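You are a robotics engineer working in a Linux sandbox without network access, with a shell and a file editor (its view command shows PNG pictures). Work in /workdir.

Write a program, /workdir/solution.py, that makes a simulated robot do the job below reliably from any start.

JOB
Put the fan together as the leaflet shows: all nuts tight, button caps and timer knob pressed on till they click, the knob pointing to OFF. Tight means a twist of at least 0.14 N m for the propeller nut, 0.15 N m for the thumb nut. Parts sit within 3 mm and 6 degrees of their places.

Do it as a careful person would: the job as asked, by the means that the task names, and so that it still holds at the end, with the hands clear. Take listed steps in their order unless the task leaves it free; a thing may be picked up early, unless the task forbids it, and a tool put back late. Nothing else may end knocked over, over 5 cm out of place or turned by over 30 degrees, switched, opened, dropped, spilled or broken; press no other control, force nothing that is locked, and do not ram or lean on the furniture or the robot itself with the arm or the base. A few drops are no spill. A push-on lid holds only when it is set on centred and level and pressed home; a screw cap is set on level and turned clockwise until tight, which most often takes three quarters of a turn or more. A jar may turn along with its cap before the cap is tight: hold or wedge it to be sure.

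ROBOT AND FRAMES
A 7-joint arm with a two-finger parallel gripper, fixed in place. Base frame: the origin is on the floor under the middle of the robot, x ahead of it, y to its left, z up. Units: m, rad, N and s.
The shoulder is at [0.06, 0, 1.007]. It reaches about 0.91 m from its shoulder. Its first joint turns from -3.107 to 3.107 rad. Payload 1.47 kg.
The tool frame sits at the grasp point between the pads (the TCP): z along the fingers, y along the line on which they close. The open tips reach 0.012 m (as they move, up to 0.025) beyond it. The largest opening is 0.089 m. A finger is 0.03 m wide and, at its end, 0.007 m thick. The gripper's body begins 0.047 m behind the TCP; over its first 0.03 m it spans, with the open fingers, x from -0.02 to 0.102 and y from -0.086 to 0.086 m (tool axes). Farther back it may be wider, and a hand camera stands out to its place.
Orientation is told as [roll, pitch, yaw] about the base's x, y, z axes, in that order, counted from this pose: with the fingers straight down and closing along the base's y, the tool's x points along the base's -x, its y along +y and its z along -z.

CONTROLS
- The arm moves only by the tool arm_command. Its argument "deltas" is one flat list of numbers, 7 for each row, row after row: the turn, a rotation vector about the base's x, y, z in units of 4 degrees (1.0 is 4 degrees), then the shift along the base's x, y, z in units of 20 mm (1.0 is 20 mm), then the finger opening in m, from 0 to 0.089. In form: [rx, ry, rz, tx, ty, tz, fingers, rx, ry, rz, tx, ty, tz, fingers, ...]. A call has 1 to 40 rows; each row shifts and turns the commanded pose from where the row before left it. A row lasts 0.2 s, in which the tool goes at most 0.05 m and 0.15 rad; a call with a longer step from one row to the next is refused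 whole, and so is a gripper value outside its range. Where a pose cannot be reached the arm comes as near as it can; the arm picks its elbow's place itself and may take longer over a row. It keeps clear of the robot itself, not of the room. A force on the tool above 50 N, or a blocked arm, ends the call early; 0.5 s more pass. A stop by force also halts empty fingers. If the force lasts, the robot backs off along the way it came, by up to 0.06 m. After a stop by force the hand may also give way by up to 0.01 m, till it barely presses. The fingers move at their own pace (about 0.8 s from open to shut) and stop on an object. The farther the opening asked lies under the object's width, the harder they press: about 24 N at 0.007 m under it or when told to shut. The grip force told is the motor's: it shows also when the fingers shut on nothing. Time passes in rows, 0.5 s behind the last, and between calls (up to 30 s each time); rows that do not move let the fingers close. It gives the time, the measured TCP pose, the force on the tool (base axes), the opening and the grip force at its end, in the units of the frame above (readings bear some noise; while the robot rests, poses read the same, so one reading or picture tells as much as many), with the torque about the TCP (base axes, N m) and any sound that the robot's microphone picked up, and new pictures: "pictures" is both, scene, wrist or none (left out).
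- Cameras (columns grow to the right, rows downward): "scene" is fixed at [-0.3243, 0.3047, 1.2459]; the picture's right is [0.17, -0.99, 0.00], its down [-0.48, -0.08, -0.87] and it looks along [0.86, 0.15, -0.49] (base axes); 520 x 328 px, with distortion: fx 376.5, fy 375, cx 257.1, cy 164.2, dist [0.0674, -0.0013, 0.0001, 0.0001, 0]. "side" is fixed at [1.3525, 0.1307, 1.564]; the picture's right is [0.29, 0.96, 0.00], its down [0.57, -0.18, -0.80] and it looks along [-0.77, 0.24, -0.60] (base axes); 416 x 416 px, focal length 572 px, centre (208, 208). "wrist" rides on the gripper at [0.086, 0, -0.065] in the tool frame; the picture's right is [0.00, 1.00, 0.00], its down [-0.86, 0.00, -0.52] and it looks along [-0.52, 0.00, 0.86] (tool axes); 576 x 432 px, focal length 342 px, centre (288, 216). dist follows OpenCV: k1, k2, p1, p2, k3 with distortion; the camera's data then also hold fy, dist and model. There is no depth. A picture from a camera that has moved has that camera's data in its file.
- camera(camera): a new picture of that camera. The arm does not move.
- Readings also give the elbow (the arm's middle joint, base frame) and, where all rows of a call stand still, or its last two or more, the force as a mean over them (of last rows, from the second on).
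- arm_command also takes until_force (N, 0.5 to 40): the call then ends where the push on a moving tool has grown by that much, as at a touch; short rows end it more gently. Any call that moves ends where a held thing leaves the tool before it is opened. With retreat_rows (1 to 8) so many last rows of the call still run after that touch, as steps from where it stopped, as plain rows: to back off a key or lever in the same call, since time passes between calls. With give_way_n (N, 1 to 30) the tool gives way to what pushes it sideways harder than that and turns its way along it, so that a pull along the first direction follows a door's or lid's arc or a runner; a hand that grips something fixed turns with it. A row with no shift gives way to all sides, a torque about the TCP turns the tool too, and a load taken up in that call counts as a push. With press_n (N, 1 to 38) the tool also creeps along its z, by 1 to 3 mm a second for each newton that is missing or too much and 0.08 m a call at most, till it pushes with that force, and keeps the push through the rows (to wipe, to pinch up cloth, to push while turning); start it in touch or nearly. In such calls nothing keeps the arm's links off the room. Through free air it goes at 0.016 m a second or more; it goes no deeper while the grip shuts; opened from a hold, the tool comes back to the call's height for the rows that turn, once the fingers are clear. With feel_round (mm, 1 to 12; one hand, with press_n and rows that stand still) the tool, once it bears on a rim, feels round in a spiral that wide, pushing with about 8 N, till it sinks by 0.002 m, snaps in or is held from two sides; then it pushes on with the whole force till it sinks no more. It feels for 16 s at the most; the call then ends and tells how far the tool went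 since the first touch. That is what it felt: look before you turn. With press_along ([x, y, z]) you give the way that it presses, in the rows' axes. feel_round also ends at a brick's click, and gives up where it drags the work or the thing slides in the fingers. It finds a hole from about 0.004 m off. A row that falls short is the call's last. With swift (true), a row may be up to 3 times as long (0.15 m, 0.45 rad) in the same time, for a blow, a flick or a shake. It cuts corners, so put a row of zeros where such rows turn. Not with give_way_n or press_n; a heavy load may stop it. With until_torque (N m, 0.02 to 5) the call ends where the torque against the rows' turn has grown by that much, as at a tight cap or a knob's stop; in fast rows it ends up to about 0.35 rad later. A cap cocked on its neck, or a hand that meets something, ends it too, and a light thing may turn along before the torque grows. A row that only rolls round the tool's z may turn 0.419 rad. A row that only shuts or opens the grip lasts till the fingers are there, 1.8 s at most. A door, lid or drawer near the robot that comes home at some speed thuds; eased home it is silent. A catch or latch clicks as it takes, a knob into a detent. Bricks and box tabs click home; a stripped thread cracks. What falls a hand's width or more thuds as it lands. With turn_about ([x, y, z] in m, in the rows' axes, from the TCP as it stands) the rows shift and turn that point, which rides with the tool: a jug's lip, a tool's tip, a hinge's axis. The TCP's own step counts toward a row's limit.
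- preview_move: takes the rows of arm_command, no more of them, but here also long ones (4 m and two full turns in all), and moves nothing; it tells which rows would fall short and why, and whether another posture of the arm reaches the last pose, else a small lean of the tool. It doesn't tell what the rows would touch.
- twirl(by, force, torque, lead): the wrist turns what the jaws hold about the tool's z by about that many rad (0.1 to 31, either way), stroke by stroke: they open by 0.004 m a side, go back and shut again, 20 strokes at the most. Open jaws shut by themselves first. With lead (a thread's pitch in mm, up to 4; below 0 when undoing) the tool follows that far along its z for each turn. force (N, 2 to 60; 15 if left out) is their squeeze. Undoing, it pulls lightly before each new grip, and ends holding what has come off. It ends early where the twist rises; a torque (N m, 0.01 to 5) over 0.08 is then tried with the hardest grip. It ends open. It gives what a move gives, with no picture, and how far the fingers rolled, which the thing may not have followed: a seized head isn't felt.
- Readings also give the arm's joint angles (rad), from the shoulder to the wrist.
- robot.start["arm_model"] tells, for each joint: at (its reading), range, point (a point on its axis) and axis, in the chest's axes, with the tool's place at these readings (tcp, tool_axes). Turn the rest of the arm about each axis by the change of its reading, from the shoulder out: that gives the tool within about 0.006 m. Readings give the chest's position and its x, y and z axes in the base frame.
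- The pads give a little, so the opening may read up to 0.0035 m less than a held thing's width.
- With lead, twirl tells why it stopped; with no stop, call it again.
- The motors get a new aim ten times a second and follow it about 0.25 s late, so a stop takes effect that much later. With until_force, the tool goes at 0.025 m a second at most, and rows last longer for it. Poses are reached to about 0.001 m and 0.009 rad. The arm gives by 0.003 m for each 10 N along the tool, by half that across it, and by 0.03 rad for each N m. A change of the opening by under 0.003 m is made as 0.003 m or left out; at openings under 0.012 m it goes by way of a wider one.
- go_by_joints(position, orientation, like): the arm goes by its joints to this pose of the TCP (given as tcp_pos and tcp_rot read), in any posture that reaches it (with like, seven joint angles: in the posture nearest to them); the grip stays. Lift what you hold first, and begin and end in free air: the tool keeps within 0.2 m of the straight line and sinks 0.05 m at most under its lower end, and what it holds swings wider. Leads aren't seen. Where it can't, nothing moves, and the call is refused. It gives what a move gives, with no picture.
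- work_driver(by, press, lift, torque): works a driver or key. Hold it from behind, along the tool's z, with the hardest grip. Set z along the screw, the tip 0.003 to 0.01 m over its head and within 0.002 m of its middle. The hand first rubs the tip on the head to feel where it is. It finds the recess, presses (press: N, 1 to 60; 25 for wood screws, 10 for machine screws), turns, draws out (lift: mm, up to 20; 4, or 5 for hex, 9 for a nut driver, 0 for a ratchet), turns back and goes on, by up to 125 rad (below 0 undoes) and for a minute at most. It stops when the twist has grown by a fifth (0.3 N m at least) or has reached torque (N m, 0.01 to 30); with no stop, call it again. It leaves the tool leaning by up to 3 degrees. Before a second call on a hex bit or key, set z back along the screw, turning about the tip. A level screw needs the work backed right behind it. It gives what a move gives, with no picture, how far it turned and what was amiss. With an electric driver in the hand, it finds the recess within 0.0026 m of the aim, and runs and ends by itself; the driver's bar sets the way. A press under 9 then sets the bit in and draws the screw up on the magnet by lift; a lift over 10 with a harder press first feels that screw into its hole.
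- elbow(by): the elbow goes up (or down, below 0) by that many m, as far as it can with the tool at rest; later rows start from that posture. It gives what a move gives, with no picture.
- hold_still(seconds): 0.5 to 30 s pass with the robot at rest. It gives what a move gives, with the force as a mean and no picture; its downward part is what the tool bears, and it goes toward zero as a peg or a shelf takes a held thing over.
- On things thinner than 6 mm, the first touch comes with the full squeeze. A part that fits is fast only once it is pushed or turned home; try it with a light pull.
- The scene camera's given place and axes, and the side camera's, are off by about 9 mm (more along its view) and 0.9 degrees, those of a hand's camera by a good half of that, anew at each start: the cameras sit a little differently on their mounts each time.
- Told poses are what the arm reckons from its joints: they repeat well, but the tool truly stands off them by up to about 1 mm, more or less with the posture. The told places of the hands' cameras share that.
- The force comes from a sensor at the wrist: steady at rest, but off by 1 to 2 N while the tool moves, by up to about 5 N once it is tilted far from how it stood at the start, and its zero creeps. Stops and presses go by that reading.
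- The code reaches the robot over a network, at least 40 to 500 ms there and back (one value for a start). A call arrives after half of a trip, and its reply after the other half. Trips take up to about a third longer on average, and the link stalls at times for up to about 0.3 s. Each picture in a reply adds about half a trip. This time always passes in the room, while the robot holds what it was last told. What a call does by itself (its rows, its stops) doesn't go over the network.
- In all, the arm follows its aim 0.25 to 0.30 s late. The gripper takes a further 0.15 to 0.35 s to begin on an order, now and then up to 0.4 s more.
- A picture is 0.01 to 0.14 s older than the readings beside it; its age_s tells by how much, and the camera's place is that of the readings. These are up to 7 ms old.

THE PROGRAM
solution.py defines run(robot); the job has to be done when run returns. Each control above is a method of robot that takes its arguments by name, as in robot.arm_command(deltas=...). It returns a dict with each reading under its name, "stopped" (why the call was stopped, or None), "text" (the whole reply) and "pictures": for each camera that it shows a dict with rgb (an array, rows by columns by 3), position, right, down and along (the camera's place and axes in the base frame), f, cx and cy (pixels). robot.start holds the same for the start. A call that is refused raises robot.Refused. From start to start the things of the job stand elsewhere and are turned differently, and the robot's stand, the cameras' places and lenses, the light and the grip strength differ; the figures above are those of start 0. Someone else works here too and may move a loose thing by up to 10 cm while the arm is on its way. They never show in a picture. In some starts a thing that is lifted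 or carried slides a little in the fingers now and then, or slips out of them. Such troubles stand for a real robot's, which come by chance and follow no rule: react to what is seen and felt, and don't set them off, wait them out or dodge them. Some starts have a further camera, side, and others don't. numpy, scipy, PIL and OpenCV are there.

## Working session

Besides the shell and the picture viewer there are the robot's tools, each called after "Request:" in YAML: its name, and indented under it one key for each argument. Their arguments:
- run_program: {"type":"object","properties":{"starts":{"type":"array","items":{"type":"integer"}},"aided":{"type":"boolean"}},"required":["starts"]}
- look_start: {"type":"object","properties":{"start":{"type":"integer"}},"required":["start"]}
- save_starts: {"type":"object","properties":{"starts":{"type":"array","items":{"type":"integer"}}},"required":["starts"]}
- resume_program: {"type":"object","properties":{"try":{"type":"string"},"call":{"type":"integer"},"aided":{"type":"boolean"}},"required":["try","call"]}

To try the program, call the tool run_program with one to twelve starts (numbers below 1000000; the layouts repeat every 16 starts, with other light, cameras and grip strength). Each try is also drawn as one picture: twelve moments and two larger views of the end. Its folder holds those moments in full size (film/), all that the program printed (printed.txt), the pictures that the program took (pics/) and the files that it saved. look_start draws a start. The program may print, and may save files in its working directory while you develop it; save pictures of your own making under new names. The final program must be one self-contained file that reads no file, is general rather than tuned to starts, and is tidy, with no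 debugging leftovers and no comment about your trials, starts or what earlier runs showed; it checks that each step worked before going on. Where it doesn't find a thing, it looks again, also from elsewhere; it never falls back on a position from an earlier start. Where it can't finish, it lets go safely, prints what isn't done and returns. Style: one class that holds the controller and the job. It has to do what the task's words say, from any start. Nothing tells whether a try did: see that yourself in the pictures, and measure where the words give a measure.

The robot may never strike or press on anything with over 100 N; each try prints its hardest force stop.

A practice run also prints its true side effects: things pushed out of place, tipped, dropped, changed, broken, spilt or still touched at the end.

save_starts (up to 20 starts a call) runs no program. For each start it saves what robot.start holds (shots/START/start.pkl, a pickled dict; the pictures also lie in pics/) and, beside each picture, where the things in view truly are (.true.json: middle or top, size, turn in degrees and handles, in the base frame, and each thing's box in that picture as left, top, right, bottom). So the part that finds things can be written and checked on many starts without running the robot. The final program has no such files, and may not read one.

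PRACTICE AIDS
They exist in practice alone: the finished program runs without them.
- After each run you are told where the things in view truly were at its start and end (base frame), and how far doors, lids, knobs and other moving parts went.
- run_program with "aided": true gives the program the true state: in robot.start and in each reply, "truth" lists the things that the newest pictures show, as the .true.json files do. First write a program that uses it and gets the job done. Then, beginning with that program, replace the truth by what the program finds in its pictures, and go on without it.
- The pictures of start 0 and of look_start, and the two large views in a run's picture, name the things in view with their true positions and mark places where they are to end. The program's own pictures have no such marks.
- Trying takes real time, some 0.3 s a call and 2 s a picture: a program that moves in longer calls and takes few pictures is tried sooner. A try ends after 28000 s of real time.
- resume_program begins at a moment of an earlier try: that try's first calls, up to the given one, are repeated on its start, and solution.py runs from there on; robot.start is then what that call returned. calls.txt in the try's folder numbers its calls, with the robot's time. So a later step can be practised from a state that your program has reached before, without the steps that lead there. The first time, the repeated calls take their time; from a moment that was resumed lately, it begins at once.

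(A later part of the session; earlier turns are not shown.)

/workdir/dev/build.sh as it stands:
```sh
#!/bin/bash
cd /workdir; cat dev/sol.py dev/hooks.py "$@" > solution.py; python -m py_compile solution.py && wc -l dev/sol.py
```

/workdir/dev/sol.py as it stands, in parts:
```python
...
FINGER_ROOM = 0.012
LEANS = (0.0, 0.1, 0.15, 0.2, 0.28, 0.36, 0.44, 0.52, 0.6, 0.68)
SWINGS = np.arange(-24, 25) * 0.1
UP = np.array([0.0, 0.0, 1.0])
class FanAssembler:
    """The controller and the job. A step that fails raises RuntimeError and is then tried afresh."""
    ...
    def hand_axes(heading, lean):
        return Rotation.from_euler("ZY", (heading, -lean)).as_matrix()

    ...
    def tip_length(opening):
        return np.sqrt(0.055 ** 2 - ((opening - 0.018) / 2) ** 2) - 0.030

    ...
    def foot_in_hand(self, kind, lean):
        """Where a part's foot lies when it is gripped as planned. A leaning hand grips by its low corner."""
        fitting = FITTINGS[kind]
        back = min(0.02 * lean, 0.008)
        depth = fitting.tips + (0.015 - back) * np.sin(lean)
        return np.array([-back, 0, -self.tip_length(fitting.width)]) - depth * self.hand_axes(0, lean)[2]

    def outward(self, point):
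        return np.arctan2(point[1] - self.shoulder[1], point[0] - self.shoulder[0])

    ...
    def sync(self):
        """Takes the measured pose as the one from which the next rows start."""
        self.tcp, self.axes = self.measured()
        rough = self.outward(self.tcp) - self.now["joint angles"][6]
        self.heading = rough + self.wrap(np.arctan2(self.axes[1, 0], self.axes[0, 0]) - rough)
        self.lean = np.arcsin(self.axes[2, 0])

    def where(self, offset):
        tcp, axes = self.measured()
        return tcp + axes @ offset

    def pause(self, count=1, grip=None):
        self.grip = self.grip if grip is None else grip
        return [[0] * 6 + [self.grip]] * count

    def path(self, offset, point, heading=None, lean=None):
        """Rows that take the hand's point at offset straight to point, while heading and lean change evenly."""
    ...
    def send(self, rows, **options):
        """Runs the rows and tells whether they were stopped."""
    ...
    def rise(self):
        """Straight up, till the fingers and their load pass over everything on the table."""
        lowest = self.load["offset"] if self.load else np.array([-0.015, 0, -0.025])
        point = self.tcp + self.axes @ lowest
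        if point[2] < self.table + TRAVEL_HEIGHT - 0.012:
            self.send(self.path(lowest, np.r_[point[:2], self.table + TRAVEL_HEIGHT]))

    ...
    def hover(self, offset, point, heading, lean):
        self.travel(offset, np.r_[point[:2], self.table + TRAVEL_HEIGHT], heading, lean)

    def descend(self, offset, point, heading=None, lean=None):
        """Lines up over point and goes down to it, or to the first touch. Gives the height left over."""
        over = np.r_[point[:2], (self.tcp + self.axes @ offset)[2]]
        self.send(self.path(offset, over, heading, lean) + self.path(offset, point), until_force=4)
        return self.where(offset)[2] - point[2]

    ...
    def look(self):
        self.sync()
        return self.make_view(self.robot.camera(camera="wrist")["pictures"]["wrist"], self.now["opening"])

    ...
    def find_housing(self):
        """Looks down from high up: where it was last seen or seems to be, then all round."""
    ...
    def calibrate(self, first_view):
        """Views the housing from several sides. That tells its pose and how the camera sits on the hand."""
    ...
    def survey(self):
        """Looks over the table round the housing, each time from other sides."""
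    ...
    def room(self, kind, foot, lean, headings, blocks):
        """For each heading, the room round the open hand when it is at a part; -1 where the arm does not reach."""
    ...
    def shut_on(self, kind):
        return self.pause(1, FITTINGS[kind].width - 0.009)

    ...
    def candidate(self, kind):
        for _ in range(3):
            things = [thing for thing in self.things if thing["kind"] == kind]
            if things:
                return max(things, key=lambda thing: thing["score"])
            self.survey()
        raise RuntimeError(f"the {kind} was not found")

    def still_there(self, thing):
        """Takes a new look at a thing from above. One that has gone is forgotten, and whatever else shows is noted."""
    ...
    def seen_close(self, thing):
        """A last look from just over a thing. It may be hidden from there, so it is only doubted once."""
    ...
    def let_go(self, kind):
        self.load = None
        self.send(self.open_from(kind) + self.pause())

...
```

Request:
run_program:
  starts: [16,18,19,21,22,27]
  aided: true

```text
start 16: the program ran to its end; ended at 567 s after 248 calls; force stops 0; side effects: fan key red on the floor; picture: runs/033_start16/film.png
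truly, at the start (base frame, m): shaft spacer middle [0.297, 0.386, 0.745], turned 95.0 degrees; orange propeller middle [0.645, 0.419, 0.75], turned 39.0 degrees; front grille middle [0.55, 0.613, 0.757], turned 0.0 degrees; propeller nut middle [0.393, 0.44, 0.748], turned -11.0 degrees; thumb nut middle [0.141, 0.346, 0.751], turned -76.0 degrees; thumb nut middle [0.111, 0.423, 0.751], turned -170.0 degrees; thumb nut middle [0.336, 0.437, 0.751], turned 101.0 degrees; thumb nut middle [0.193, 0.384, 0.751], turned 174.0 degrees; red button cap middle [0.257, 0.37, 0.747], turned -173.0 degrees; white button cap middle [0.143, 0.483, 0.747], turned 65.0 degrees; blue button cap middle [0.469, 0.465, 0.747], turned 134.0 degrees; timer knob middle [0.438, 0.382, 0.749], turned 83.0 degrees
truly, at the end (base frame, m): shaft spacer middle [0.426, 0.386, 0.762], turned 130.0 degrees; orange propeller middle [0.645, 0.419, 0.75], turned 39.0 degrees; front grille middle [0.55, 0.613, 0.757], turned 0.0 degrees; propeller nut middle [0.478, 0.429, 0.748], turned 165.0 degrees; thumb nut middle [0.085, 0.348, 0.751], turned -97.0 degrees; thumb nut middle [0.06, 0.599, 0.75], turned -31.0 degrees; thumb nut middle [0.402, 0.434, 0.751], turned 78.0 degrees; thumb nut middle [0.14, 0.458, 0.75], turned -176.0 degrees; red button cap middle [0.572, -0.213, 0.007], turned 67.0 degrees; white button cap middle [0.145, 0.485, 0.747], turned 65.0 degrees; blue button cap middle [0.645, 0.537, 0.749], turned 177.0 degrees; timer knob middle [0.438, 0.382, 0.749], turned 83.0 degrees; glass chimney middle [0.095, 0.63, 0.802], turned 0.0 degrees; smoke cap middle [0.09, 0.49, 0.754], turned 0.0 degrees; filler cap middle [0.045, 0.41, 0.748], turned 0.0 degrees; lamp tank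 middle [-0.056, 0.56, 0.773], turned 0.0 degrees
spacer tilt 7 off [52, -2, 22]; propeller nut tilt 180 off [85, -10, 8]; thumb nut tilt 0 off [66, -2, 11]; thumb nut tilt 0 off [29, -77, 11]; thumb nut tilt 0 off [-52, -38, 11]; thumb nut tilt 0 off [-56, 3, 11]; blue cap tilt 90 off [176, 72, 9]; red cap tilt 0 off [314, -582, -733]; CONFIG 0.145 0.23
done 0 sim 566.5 real 643

start 18: the program ran to its end; ended at 281 s after 154 calls; force stops 0; side effects: none; picture: runs/033_start18/film.png
truly, at the start (base frame, m): shaft spacer middle [0.06, 0.371, 0.745], turned 87.0 degrees; orange propeller middle [0.542, 0.419, 0.75], turned 80.0 degrees; front grille middle [0.5, 0.613, 0.757], turned 0.0 degrees; propeller nut middle [0.054, 0.422, 0.748], turned 26.0 degrees; thumb nut middle [0.152, 0.342, 0.751], turned -89.0 degrees; thumb nut middle [0.107, 0.505, 0.751], turned 101.0 degrees; thumb nut middle [0.126, 0.424, 0.751], turned 158.0 degrees; thumb nut middle [0.228, 0.364, 0.751], turned -6.0 degrees; red button cap middle [0.418, 0.424, 0.747], turned 156.0 degrees; white button cap middle [0.433, 0.49, 0.747], turned 14.0 degrees; blue button cap middle [0.259, 0.425, 0.747], turned 22.0 degrees; timer knob middle [0.398, 0.374, 0.749], turned 71.0 degrees; fan housing middle [0.263, 0.565, 0.781], turned 0.0 degrees; smoke cap middle [0.04, 0.49, 0.754], turned 0.0 degrees; glass chimney middle [0.045, 0.63, 0.802], turned 0.0 degrees; leaflet middle [0.335, 0.794, 0.873], turned 0.0 degrees
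truly, at the end (base frame, m): shaft spacer middle [0.06, 0.371, 0.745], turned 84.0 degrees; orange propeller middle [0.542, 0.419, 0.75], turned 80.0 degrees; front grille middle [0.5, 0.613, 0.757], turned 0.0 degrees; propeller nut middle [0.068, 0.423, 0.748], turned 167.0 degrees; thumb nut middle [-0.023, 0.342, 0.751], turned -92.0 degrees; thumb nut middle [0.097, 0.612, 0.752], turned -22.0 degrees; thumb nut middle [0.106, 0.424, 0.751], turned 155.0 degrees; thumb nut middle [0.205, 0.439, 0.751], turned -6.0 degrees; red button cap middle [0.485, 0.368, 0.747], turned -154.0 degrees; white button cap middle [0.451, 0.489, 0.747], turned 5.0 degrees; blue button cap middle [0.29, 0.417, 0.747], turned 140.0 degrees; timer knob middle [0.421, 0.375, 0.749], turned 71.0 degrees; glass chimney middle [0.045, 0.63, 0.802], turned 0.0 degrees; smoke cap middle [0.04, 0.49, 0.754], turned 0.0 degrees; filler cap middle [-0.005, 0.41, 0.748], turned 0.0 degrees; lamp tank middle [-0.106, 0.56, 0.773], turned 0.0 degrees
spacer tilt 0 off [0, 0, 5]; propeller nut tilt 180 off [15, 1, 8]; thumb nut tilt 0 off [-9, 0, 11]; thumb nut tilt 0 off [9, -82, 11]; thumb nut tilt 0 off [77, 22, 11]; thumb nut tilt 0 off [-9, 2, 11]; blue cap tilt 180 off [31, -7, 7]; white cap tilt 0 off [18, -1, 7]; red cap tilt 0 off [68, -56, 7]; knob tilt 0 off [23, 1, 9]; CONFIG 0.145 0.08
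done 0 sim 281.1 real 334

start 19: the program ran to its end; ended at 318 s after 159 calls; force stops 0; side effects: fan nut2 on the floor; picture: runs/033_start19/film.png
truly, at the start (base frame, m): shaft spacer middle [0.355, 0.431, 0.745], turned -101.0 degrees; orange propeller middle [0.633, 0.423, 0.75], turned -28.0 degrees; front grille middle [0.55, 0.613, 0.757], turned 0.0 degrees; propeller nut middle [0.247, 0.431, 0.748], turned 151.0 degrees; thumb nut middle [0.405, 0.388, 0.751], turned 177.0 degrees; thumb nut middle [0.308, 0.436, 0.751], turned 79.0 degrees; thumb nut middle [0.177, 0.411, 0.751], turned -118.0 degrees; thumb nut middle [0.11, 0.428, 0.751], turned -155.0 degrees; red button cap middle [0.292, 0.378, 0.747], turned 9.0 degrees; white button cap middle [0.465, 0.345, 0.747], turned 119.0 degrees; blue button cap middle [0.252, 0.382, 0.747], turned 78.0 degrees; timer knob middle [0.496, 0.415, 0.749], turned 18.0 degrees
truly, at the end (base frame, m): shaft spacer middle [0.362, 0.431, 0.745], turned -103.0 degrees; orange propeller middle [0.632, 0.423, 0.75], turned -27.0 degrees; front grille middle [0.55, 0.613, 0.757], turned 0.0 degrees; propeller nut middle [0.142, 0.511, 0.748], turned 110.0 degrees; thumb nut middle [0.476, 0.385, 0.751], turned 170.0 degrees; thumb nut middle [0.369, 0.457, 0.751], turned 98.0 degrees; thumb nut middle [0.162, 0.185, 0.01], turned 167.0 degrees; thumb nut middle [0.062, 0.469, 0.752], turned 55.0 degrees; red button cap middle [0.404, 0.337, 0.747], turned 74.0 degrees; white button cap middle [0.54, 0.343, 0.747], turned 124.0 degrees; blue button cap middle [0.188, 0.383, 0.747], turned 81.0 degrees; timer knob middle [0.535, 0.403, 0.757], turned 12.0 degrees; glass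 chimney middle [0.095, 0.63, 0.802], turned 0.0 degrees; smoke cap middle [0.09, 0.49, 0.754], turned 0.0 degrees; filler cap middle [0.045, 0.41, 0.748], turned 0.0 degrees; lamp tank middle [-0.056, 0.56, 0.773], turned 0.0 degrees
spacer tilt 0 off [8, -1, 5]; propeller nut tilt 0 off [-106, 80, 8]; thumb nut tilt 0 off [-69, 22, 11]; thumb nut tilt 90 off [-48, 36, 12]; thumb nut tilt 0 off [60, 21, 11]; thumb nut tilt 0 off [70, -4, 11]; blue cap tilt 0 off [-65, 1, 7]; white cap tilt 0 off [75, -2, 7]; red cap tilt 180 off [112, -41, 7]; knob tilt 90 off [38, -13, 17]; CONFIG 0.1 0.23
done 0 sim 317.7 real 350

start 21: the program ran to its end; ended at 318 s after 166 calls; force stops 0; side effects: fan nut1 on the floor; picture: runs/033_start21/film.png
truly, at the start (base frame, m): shaft spacer middle [0.456, 0.408, 0.745], turned -2.0 degrees; orange propeller middle [0.66, 0.403, 0.75], turned -80.0 degrees; front grille middle [0.615, 0.591, 0.757], turned 3.0 degrees; propeller nut middle [0.259, 0.371, 0.748], turned 14.0 degrees; thumb nut middle [0.151, 0.436, 0.751], turned 107.0 degrees; thumb nut middle [0.32, 0.36, 0.751], turned -86.0 degrees; thumb nut middle [0.52, 0.367, 0.751], turned -50.0 degrees; thumb nut middle [0.213, 0.372, 0.751], turned 172.0 degrees; red button cap middle [0.537, 0.423, 0.747], turned 114.0 degrees; white button cap middle [0.207, 0.51, 0.747], turned 84.0 degrees; blue button cap middle [0.279, 0.422, 0.747], turned 118.0 degrees; timer knob middle [0.363, 0.426, 0.749], turned 52.0 degrees
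truly, at the end (base frame, m): shaft spacer middle [0.471, 0.41, 0.745], turned -4.0 degrees; orange propeller middle [0.66, 0.403, 0.75], turned -80.0 degrees; front grille middle [0.615, 0.591, 0.757], turned 3.0 degrees; propeller nut middle [0.295, 0.374, 0.748], turned 33.0 degrees; thumb nut middle [0.123, 0.448, 0.751], turned -35.0 degrees; thumb nut middle [-0.411, 0.142, 0.01], turned -45.0 degrees; thumb nut middle [0.54, 0.368, 0.751], turned -49.0 degrees; thumb nut middle [0.196, 0.372, 0.751], turned -170.0 degrees; red button cap middle [0.561, 0.418, 0.747], turned 110.0 degrees; white button cap middle [0.275, 0.665, 0.749], turned -90.0 degrees; blue button cap middle [0.259, 0.397, 0.747], turned -58.0 degrees; timer knob middle [0.387, 0.426, 0.749], turned 43.0 degrees; glass chimney middle [0.145, 0.63, 0.802], turned 0.0 degrees; smoke cap middle [0.14, 0.49, 0.754], turned 0.0 degrees; filler cap middle [0.095, 0.41, 0.748], turned 0.0 degrees; lamp tank middle [-0.006, 0.56, 0.773], turned 0.0 degrees
spacer tilt 0 off [16, 2, 5]; propeller nut tilt 0 off [37, 3, 8]; thumb nut tilt 0 off [21, 1, 11]; thumb nut tilt 0 off [-106, 12, 11]; thumb nut tilt 180 off [-27, 12, 11]; thumb nut tilt 0 off [-16, 0, 11]; blue cap tilt 180 off [-19, -25, 7]; white cap tilt 89 off [83, 100, 9]; red cap tilt 0 off [25, -6, 7]; knob tilt 0 off [25, 0, 9]; CONFIG 0.1 0.08
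done 0 sim 317.6 real 362

start 22: the program ran to its end; ended at 339 s after 170 calls; force stops 0; side effects: fan dial on the floor; picture: runs/033_start22/film.png
truly, at the start (base frame, m): shaft spacer middle [0.137, 0.401, 0.745], turned 101.0 degrees; orange propeller middle [0.572, 0.403, 0.75], turned 165.0 degrees; front grille middle [0.5, 0.613, 0.757], turned 0.0 degrees; propeller nut middle [0.274, 0.368, 0.748], turned 6.0 degrees; thumb nut middle [0.298, 0.424, 0.751], turned 11.0 degrees; thumb nut middle [0.172, 0.444, 0.751], turned -7.0 degrees; thumb nut middle [0.448, 0.492, 0.751], turned -12.0 degrees; thumb nut middle [0.242, 0.416, 0.751], turned 114.0 degrees; red button cap middle [0.321, 0.349, 0.747], turned 169.0 degrees; white button cap middle [0.11, 0.545, 0.747], turned 156.0 degrees; blue button cap middle [0.086, 0.49, 0.747], turned -91.0 degrees; timer knob middle [0.383, 0.346, 0.749], turned 111.0 degrees; glass chimney middle [0.045, 0.63, 0.802], turned 0.0 degrees; smoke cap middle [0.04, 0.49, 0.754], turned 0.0 degrees; lamp tank middle [-0.106, 0.56, 0.773], turned 0.0 degrees; filler cap middle [-0.005, 0.41, 0.748], turned 0.0 degrees
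truly, at the end (base frame, m): shaft spacer middle [0.132, 0.402, 0.745], turned 113.0 degrees; orange propeller middle [0.572, 0.403, 0.75], turned 165.0 degrees; front grille middle [0.5, 0.613, 0.757], turned 0.0 degrees; propeller nut middle [0.193, 0.359, 0.748], turned 8.0 degrees; thumb nut middle [0.317, 0.455, 0.752], turned 168.0 degrees; thumb nut middle [0.215, 0.442, 0.751], turned 179.0 degrees; thumb nut middle [0.448, 0.492, 0.751], turned -12.0 degrees; thumb nut middle [0.367, 0.4, 0.752], turned 84.0 degrees; red button cap middle [0.2, 0.409, 0.747], turned 3.0 degrees; white button cap middle [0.102, 0.547, 0.747], turned 163.0 degrees; blue button cap middle [0.118, 0.424, 0.747], turned 117.0 degrees; timer knob middle [0.487, 0.625, 0.017], turned 110.0 degrees; glass chimney middle [0.045, 0.63, 0.802], turned 0.0 degrees; smoke cap middle [0.04, 0.49, 0.754], turned 0.0 degrees; filler cap middle [-0.005, 0.41, 0.748], turned 0.0 degrees; lamp tank middle [-0.106, 0.56, 0.773], turned 0.0 degrees
spacer tilt 0 off [-6, 2, 6]; propeller nut tilt 0 off [-8, 0, 9]; thumb nut tilt 0 off [8, 0, 12]; thumb nut tilt 180 off [42, -1, 12]; thumb nut tilt 90 off [18, 32, 13]; thumb nut tilt 180 off [-37, 27, 12]; blue cap tilt 180 off [32, -65, 8]; white cap tilt 0 off [-8, 2, 8]; red cap tilt 180 off [-122, 62, 8]; knob tilt 86 off [104, 280, -722]; CONFIG 0.1 0.02
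done 0 sim 338.5 real 364

start 27: the program ran to its end; ended at 329 s after 164 calls; force stops 0; side effects: none; picture: runs/033_start27/film.png
truly, at the start (base frame, m): shaft spacer middle [0.193, 0.37, 0.745], turned -50.0 degrees; orange propeller middle [0.672, 0.401, 0.75], turned -86.0 degrees; front grille middle [0.63, 0.611, 0.757], turned 0.0 degrees; propeller nut middle [0.491, 0.386, 0.748], turned 84.0 degrees; thumb nut middle [0.428, 0.423, 0.751], turned 105.0 degrees; thumb nut middle [0.369, 0.401, 0.751], turned -115.0 degrees; thumb nut middle [0.139, 0.332, 0.751], turned 176.0 degrees; thumb nut middle [0.137, 0.558, 0.751], turned 63.0 degrees; red button cap middle [0.531, 0.491, 0.747], turned 150.0 degrees; white button cap middle [0.496, 0.446, 0.747], turned -107.0 degrees; blue button cap middle [0.207, 0.433, 0.747], turned -43.0 degrees; timer knob middle [0.273, 0.438, 0.749], turned -95.0 degrees
truly, at the end (base frame, m): shaft spacer middle [0.118, 0.369, 0.745], turned -42.0 degrees; orange propeller middle [0.672, 0.401, 0.75], turned -86.0 degrees; front grille middle [0.63, 0.611, 0.757], turned 0.0 degrees; propeller nut middle [0.581, 0.381, 0.748], turned 83.0 degrees; thumb nut middle [0.471, 0.453, 0.75], turned -2.0 degrees; thumb nut middle [0.465, 0.399, 0.751], turned -107.0 degrees; thumb nut middle [0.147, 0.067, 0.057], turned 50.0 degrees; thumb nut middle [0.115, 0.427, 0.752], turned -104.0 degrees; red button cap middle [0.576, 0.486, 0.747], turned 161.0 degrees; white button cap middle [0.596, 0.445, 0.747], turned -115.0 degrees; blue button cap middle [0.118, 0.468, 0.747], turned 24.0 degrees; timer knob middle [0.217, 0.446, 0.756], turned -115.0 degrees; glass chimney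 middle [0.145, 0.63, 0.802], turned 0.0 degrees; smoke cap middle [0.14, 0.49, 0.754], turned 0.0 degrees; filler cap middle [0.095, 0.41, 0.748], turned 0.0 degrees; fan housing middle [0.361, 0.566, 0.781], turned 0.0 degrees
spacer tilt 0 off [-75, -1, 6]; propeller nut tilt 0 off [90, -5, 9]; thumb nut tilt 67 off [43, 29, 11]; thumb nut tilt 0 off [96, -3, 12]; thumb nut tilt 90 off [-23, -132, 13]; thumb nut tilt 90 off [-24, 94, 13]; blue cap tilt 180 off [-89, 35, 8]; white cap tilt 0 off [100, -1, 8]; red cap tilt 0 off [45, -6, 8]; knob tilt 81 off [-56, 7, 17]; CONFIG 0.04 0.23
done 0 sim 328.6 real 404
```

```bash
cd /workdir; cat > tmp/only.py <<'EOF'
def _only(self):
    self.calibrate(self.find_housing()); self.survey()
    th=self.candidate('propeller'); h0=self.outward(th['pose'])
    # blade height under the finger tips
    for lean in (0.0,0.55):
        out=[]
        for dh in (0,0.16,0.32,0.48):
            self.grip=0.040; off=np.array([-0.015 if lean else 0,0,-self.tip_length(0.040)])
            p=th['pose'][:3]-(0.003*self.hand_axes(h0+dh,0)[:,0] if lean else 0)
            if not out: self.hover(off,p,h0+dh,lean); self.still_there(th)
            self.send(self.path(off,p+0.03*UP,h0+dh,lean)+self.pause(2))
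            self.send(self.path(off,p+0.022*UP,h0+dh,lean)+self.pause(2)); self.look(); self.seen_close(th)
            self.send(self.path(off,p+0.004*UP,h0+dh,lean),until_force=1.5); out.append(round((self.where(off)[2]-self.table)*1000,1))
            self.sync(); self.send(self.path(off,p+0.03*UP))
        print('touch',lean,out)
    for lean in (0.36,0.6):
      for back,tips in ((0.008,0.0135),(0.012,0.0135),(0.012,0.012),(0.008,0.012),(0.012,0.0105)):
        depth=tips+(0.015-back)*np.sin(lean)
        off=np.array([-back,0,-self.tip_length(0.036)])-depth*self.hand_axes(0,lean)[2]
        self.grip=0.048; self.hover(off,th['pose'],h0,lean); self.still_there(th)
        self.descend(off,th['pose'][:3]+0.035*UP,h0,lean); self.seen_close(th)
        s=self.descend(off,th['pose'][:3],h0,lean); f0=self.now['force'][2]
        self.send(self.shut_on('propeller')+self.pause()); f=self.now['force'][2]-f0; op=self.now['opening']
        self.sync(); p=self.tcp+self.axes@off
        self.send(self.path(off,p+0.02*UP)); self.send(self.path(off,p+0.02*UP+[0.04,0,0])+self.path(off,p+0.02*UP)+self.pause(3)); self.look()
        t=[t for t in self.robot.truth if t['name']=='orange propeller'][0]
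        print(lean,back,tips,'short %.1f Fz %.1f op %.4f -> %.4f tilt %d z %.3f'%(s*1000,f,op,self.now['opening'],t['tilt'],t['centre'][2]))
        self.descend(off,p-0.002*UP); self.let_go('propeller')
    self.rise()
FanAssembler.assemble = _only
EOF
dev/build.sh tmp/only.py
```

```text
1037 dev/sol.py
```

Request:
run_program:
  starts: [22,49]
  aided: true

```text
start 22: the program ran to its end; ended at 330 s after 200 calls; force stops 0; side effects: none; picture: runs/034_start22/film.png
truly, at the start (base frame, m): shaft spacer middle [0.137, 0.401, 0.745], turned 101.0 degrees; orange propeller middle [0.572, 0.403, 0.75], turned 165.0 degrees; front grille middle [0.5, 0.613, 0.757], turned 0.0 degrees; propeller nut middle [0.274, 0.368, 0.748], turned 6.0 degrees; thumb nut middle [0.298, 0.424, 0.751], turned 11.0 degrees; thumb nut middle [0.172, 0.444, 0.751], turned -7.0 degrees; thumb nut middle [0.448, 0.492, 0.751], turned -12.0 degrees; thumb nut middle [0.242, 0.416, 0.751], turned 114.0 degrees; red button cap middle [0.321, 0.349, 0.747], turned 169.0 degrees; white button cap middle [0.11, 0.545, 0.747], turned 156.0 degrees; blue button cap middle [0.086, 0.49, 0.747], turned -91.0 degrees; timer knob middle [0.383, 0.346, 0.749], turned 111.0 degrees; glass chimney middle [0.045, 0.63, 0.802], turned 0.0 degrees; smoke cap middle [0.04, 0.49, 0.754], turned 0.0 degrees; lamp tank middle [-0.106, 0.56, 0.773], turned 0.0 degrees; filler cap middle [-0.005, 0.41, 0.748], turned 0.0 degrees
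truly, at the end (base frame, m): shaft spacer middle [0.137, 0.401, 0.745], turned 101.0 degrees; orange propeller middle [0.578, 0.412, 0.75], turned 159.0 degrees; front grille middle [0.5, 0.613, 0.757], turned 0.0 degrees; propeller nut middle [0.274, 0.368, 0.748], turned 6.0 degrees; thumb nut middle [0.298, 0.424, 0.751], turned 11.0 degrees; thumb nut middle [0.172, 0.444, 0.751], turned -7.0 degrees; thumb nut middle [0.448, 0.492, 0.751], turned -12.0 degrees; thumb nut middle [0.242, 0.416, 0.751], turned 114.0 degrees; red button cap middle [0.321, 0.349, 0.747], turned 169.0 degrees; white button cap middle [0.11, 0.545, 0.747], turned 156.0 degrees; blue button cap middle [0.086, 0.49, 0.747], turned -91.0 degrees; timer knob middle [0.383, 0.346, 0.749], turned 111.0 degrees; fan housing middle [0.263, 0.565, 0.781], turned 0.0 degrees
touch 0.0 [np.float64(12.6), np.float64(12.6), np.float64(12.6), np.float64(12.5)]
touch 0.55 [np.float64(8.9), np.float64(8.6), np.float64(10.2), np.float64(11.4)]
0.36 0.008 0.0135 short -0.8 Fz 0.4 op 0.0355 -> 0.0355 tilt 0 z 0.770
0.36 0.012 0.0135 short 0.3 Fz 0.2 op 0.0355 -> 0.0355 tilt 0 z 0.771
0.36 0.012 0.012 short 0.6 Fz 0.2 op 0.0355 -> 0.0355 tilt 0 z 0.770
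0.36 0.008 0.012 short -0.1 Fz 0.0 op 0.0355 -> 0.0355 tilt 0 z 0.770
0.36 0.012 0.0105 short -0.4 Fz 0.6 op 0.0355 -> 0.0355 tilt 0 z 0.769
0.6 0.008 0.0135 short 0.4 Fz 0.3 op 0.0347 -> 0.0344 tilt 1 z 0.770
0.6 0.012 0.0135 short 0.1 Fz 0.1 op 0.0352 -> 0.0352 tilt 0 z 0.770
0.6 0.012 0.012 short -0.3 Fz -0.1 op 0.0352 -> 0.0352 tilt 0 z 0.770
0.6 0.008 0.012 short 0.3 Fz 2.5 op 0.0347 -> 0.0344 tilt 1 z 0.770
0.6 0.012 0.0105 short -0.1 Fz 0.0 op 0.0347 -> 0.0347 tilt 0 z 0.769
done 0 sim 329.4 real 438

start 49: the program ran to its end; ended at 305 s after 206 calls; force stops 0; side effects: none; picture: runs/034_start49/film.png
truly, at the start (base frame, m): shaft spacer middle [0.262, 0.456, 0.745], turned -172.0 degrees; orange propeller middle [0.638, 0.484, 0.75], turned -105.0 degrees; front grille middle [0.554, 0.686, 0.757], turned 2.0 degrees; propeller nut middle [0.093, 0.481, 0.748], turned -150.0 degrees; thumb nut middle [0.509, 0.467, 0.751], turned -148.0 degrees; thumb nut middle [0.139, 0.65, 0.751], turned 141.0 degrees; thumb nut middle [0.355, 0.439, 0.751], turned 80.0 degrees; thumb nut middle [0.169, 0.508, 0.751], turned -109.0 degrees; red button cap middle [0.283, 0.537, 0.747], turned 9.0 degrees; white button cap middle [0.468, 0.556, 0.747], turned 17.0 degrees; blue button cap middle [0.15, 0.583, 0.747], turned 166.0 degrees; timer knob middle [0.397, 0.514, 0.749], turned -111.0 degrees; cork seal middle [-0.025, 0.51, 0.744], turned 0.0 degrees; burner collar middle [-0.115, 0.51, 0.753], turned 0.0 degrees; filler cap middle [0.045, 0.51, 0.748], turned 0.0 degrees; chimney holder middle [-0.205, 0.515, 0.747], turned 0.0 degrees
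truly, at the end (base frame, m): shaft spacer middle [0.262, 0.456, 0.745], turned -172.0 degrees; orange propeller middle [0.688, 0.525, 0.75], turned -103.0 degrees; front grille middle [0.554, 0.686, 0.757], turned 2.0 degrees; propeller nut middle [0.093, 0.481, 0.748], turned -150.0 degrees; thumb nut middle [0.509, 0.467, 0.751], turned -148.0 degrees; thumb nut middle [0.139, 0.65, 0.751], turned 141.0 degrees; thumb nut middle [0.355, 0.439, 0.751], turned 80.0 degrees; thumb nut middle [0.169, 0.508, 0.751], turned -109.0 degrees; red button cap middle [0.283, 0.537, 0.747], turned 9.0 degrees; white button cap middle [0.468, 0.556, 0.747], turned 17.0 degrees; blue button cap middle [0.15, 0.583, 0.747], turned 166.0 degrees; timer knob middle [0.397, 0.514, 0.749], turned -111.0 degrees; fan housing middle [0.313, 0.665, 0.781], turned 0.0 degrees
touch 0.0 [np.float64(98.8), np.float64(78.9), np.float64(64.7), np.float64(54.5)]
touch 0.55 [np.float64(11.9), np.float64(10.0), np.float64(7.5), np.float64(8.1)]
0.36 0.008 0.0135 short 0.1 Fz 0.1 op 0.0351 -> 0.0351 tilt 0 z 0.770
0.36 0.012 0.0135 short -0.6 Fz 0.1 op 0.0272 -> 0.0272 tilt 0 z 0.750
0.36 0.012 0.012 short -0.2 Fz 0.1 op 0.0272 -> 0.0272 tilt 0 z 0.750
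0.36 0.008 0.012 short -0.5 Fz 0.2 op 0.0272 -> 0.0272 tilt 0 z 0.750
0.36 0.012 0.0105 short 0.3 Fz 0.0 op 0.0272 -> 0.0272 tilt 0 z 0.750
0.6 0.008 0.0135 short 0.3 Fz -0.1 op 0.0272 -> 0.0272 tilt 0 z 0.750
0.6 0.012 0.0135 short 0.2 Fz 0.0 op 0.0272 -> 0.0272 tilt 0 z 0.750
0.6 0.012 0.012 short -0.4 Fz 0.0 op 0.0272 -> 0.0272 tilt 0 z 0.750
0.6 0.008 0.012 short 0.2 Fz 0.0 op 0.0272 -> 0.0272 tilt 0 z 0.750
0.6 0.012 0.0105 short -0.2 Fz 0.2 op 0.0272 -> 0.0272 tilt 0 z 0.750
done 0 sim 304.6 real 408
```

```bash
cd /workdir; python - <<'EOF'
s=open('dev/sol.py').read()
def rep(a,b):
    global s
    assert s.count(a)==1,(s.count(a),a); s=s.replace(a,b)
rep("        back = min(0.02 * lean, 0.008)\n","        back = min(0.03 * lean, 0.012) if kind == \"propeller\" else min(0.02 * lean, 0.008)\n")
rep("0.52, 0.6, 0.68)","0.52, 0.6, 0.68, 0.76, 0.84)")
open('dev/sol.py','w').write(s)
EOF
cat > tmp/v.py <<'EOF'
exec(open('dev/off.py').read())
A=FanAssembler(R); A.table=0.74
for lean in LEANS:
    d=[d for d in np.arange(0.5,1.0,0.002) if A.room('grille',np.array([0.06+d*0.7071,d*0.7071,0.74]),lean,[np.pi/4],np.array([[5,5,0,0,0,0.01,0.75]]))[0]>0]
    print(lean,round(d[-1],3),end='; ')
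EOF
python tmp/v.py; : > tmp/only.py; dev/build.sh
```

```text
0.0 0.7; 0.1 0.728; 0.15 0.74; 0.2 0.754; 0.28 0.774; 0.36 0.794; 0.44 0.812; 0.52 0.832; 0.6 0.846; 0.68 0.858; 0.76 0.868; 0.84 0.876; 1037 dev/sol.py
```

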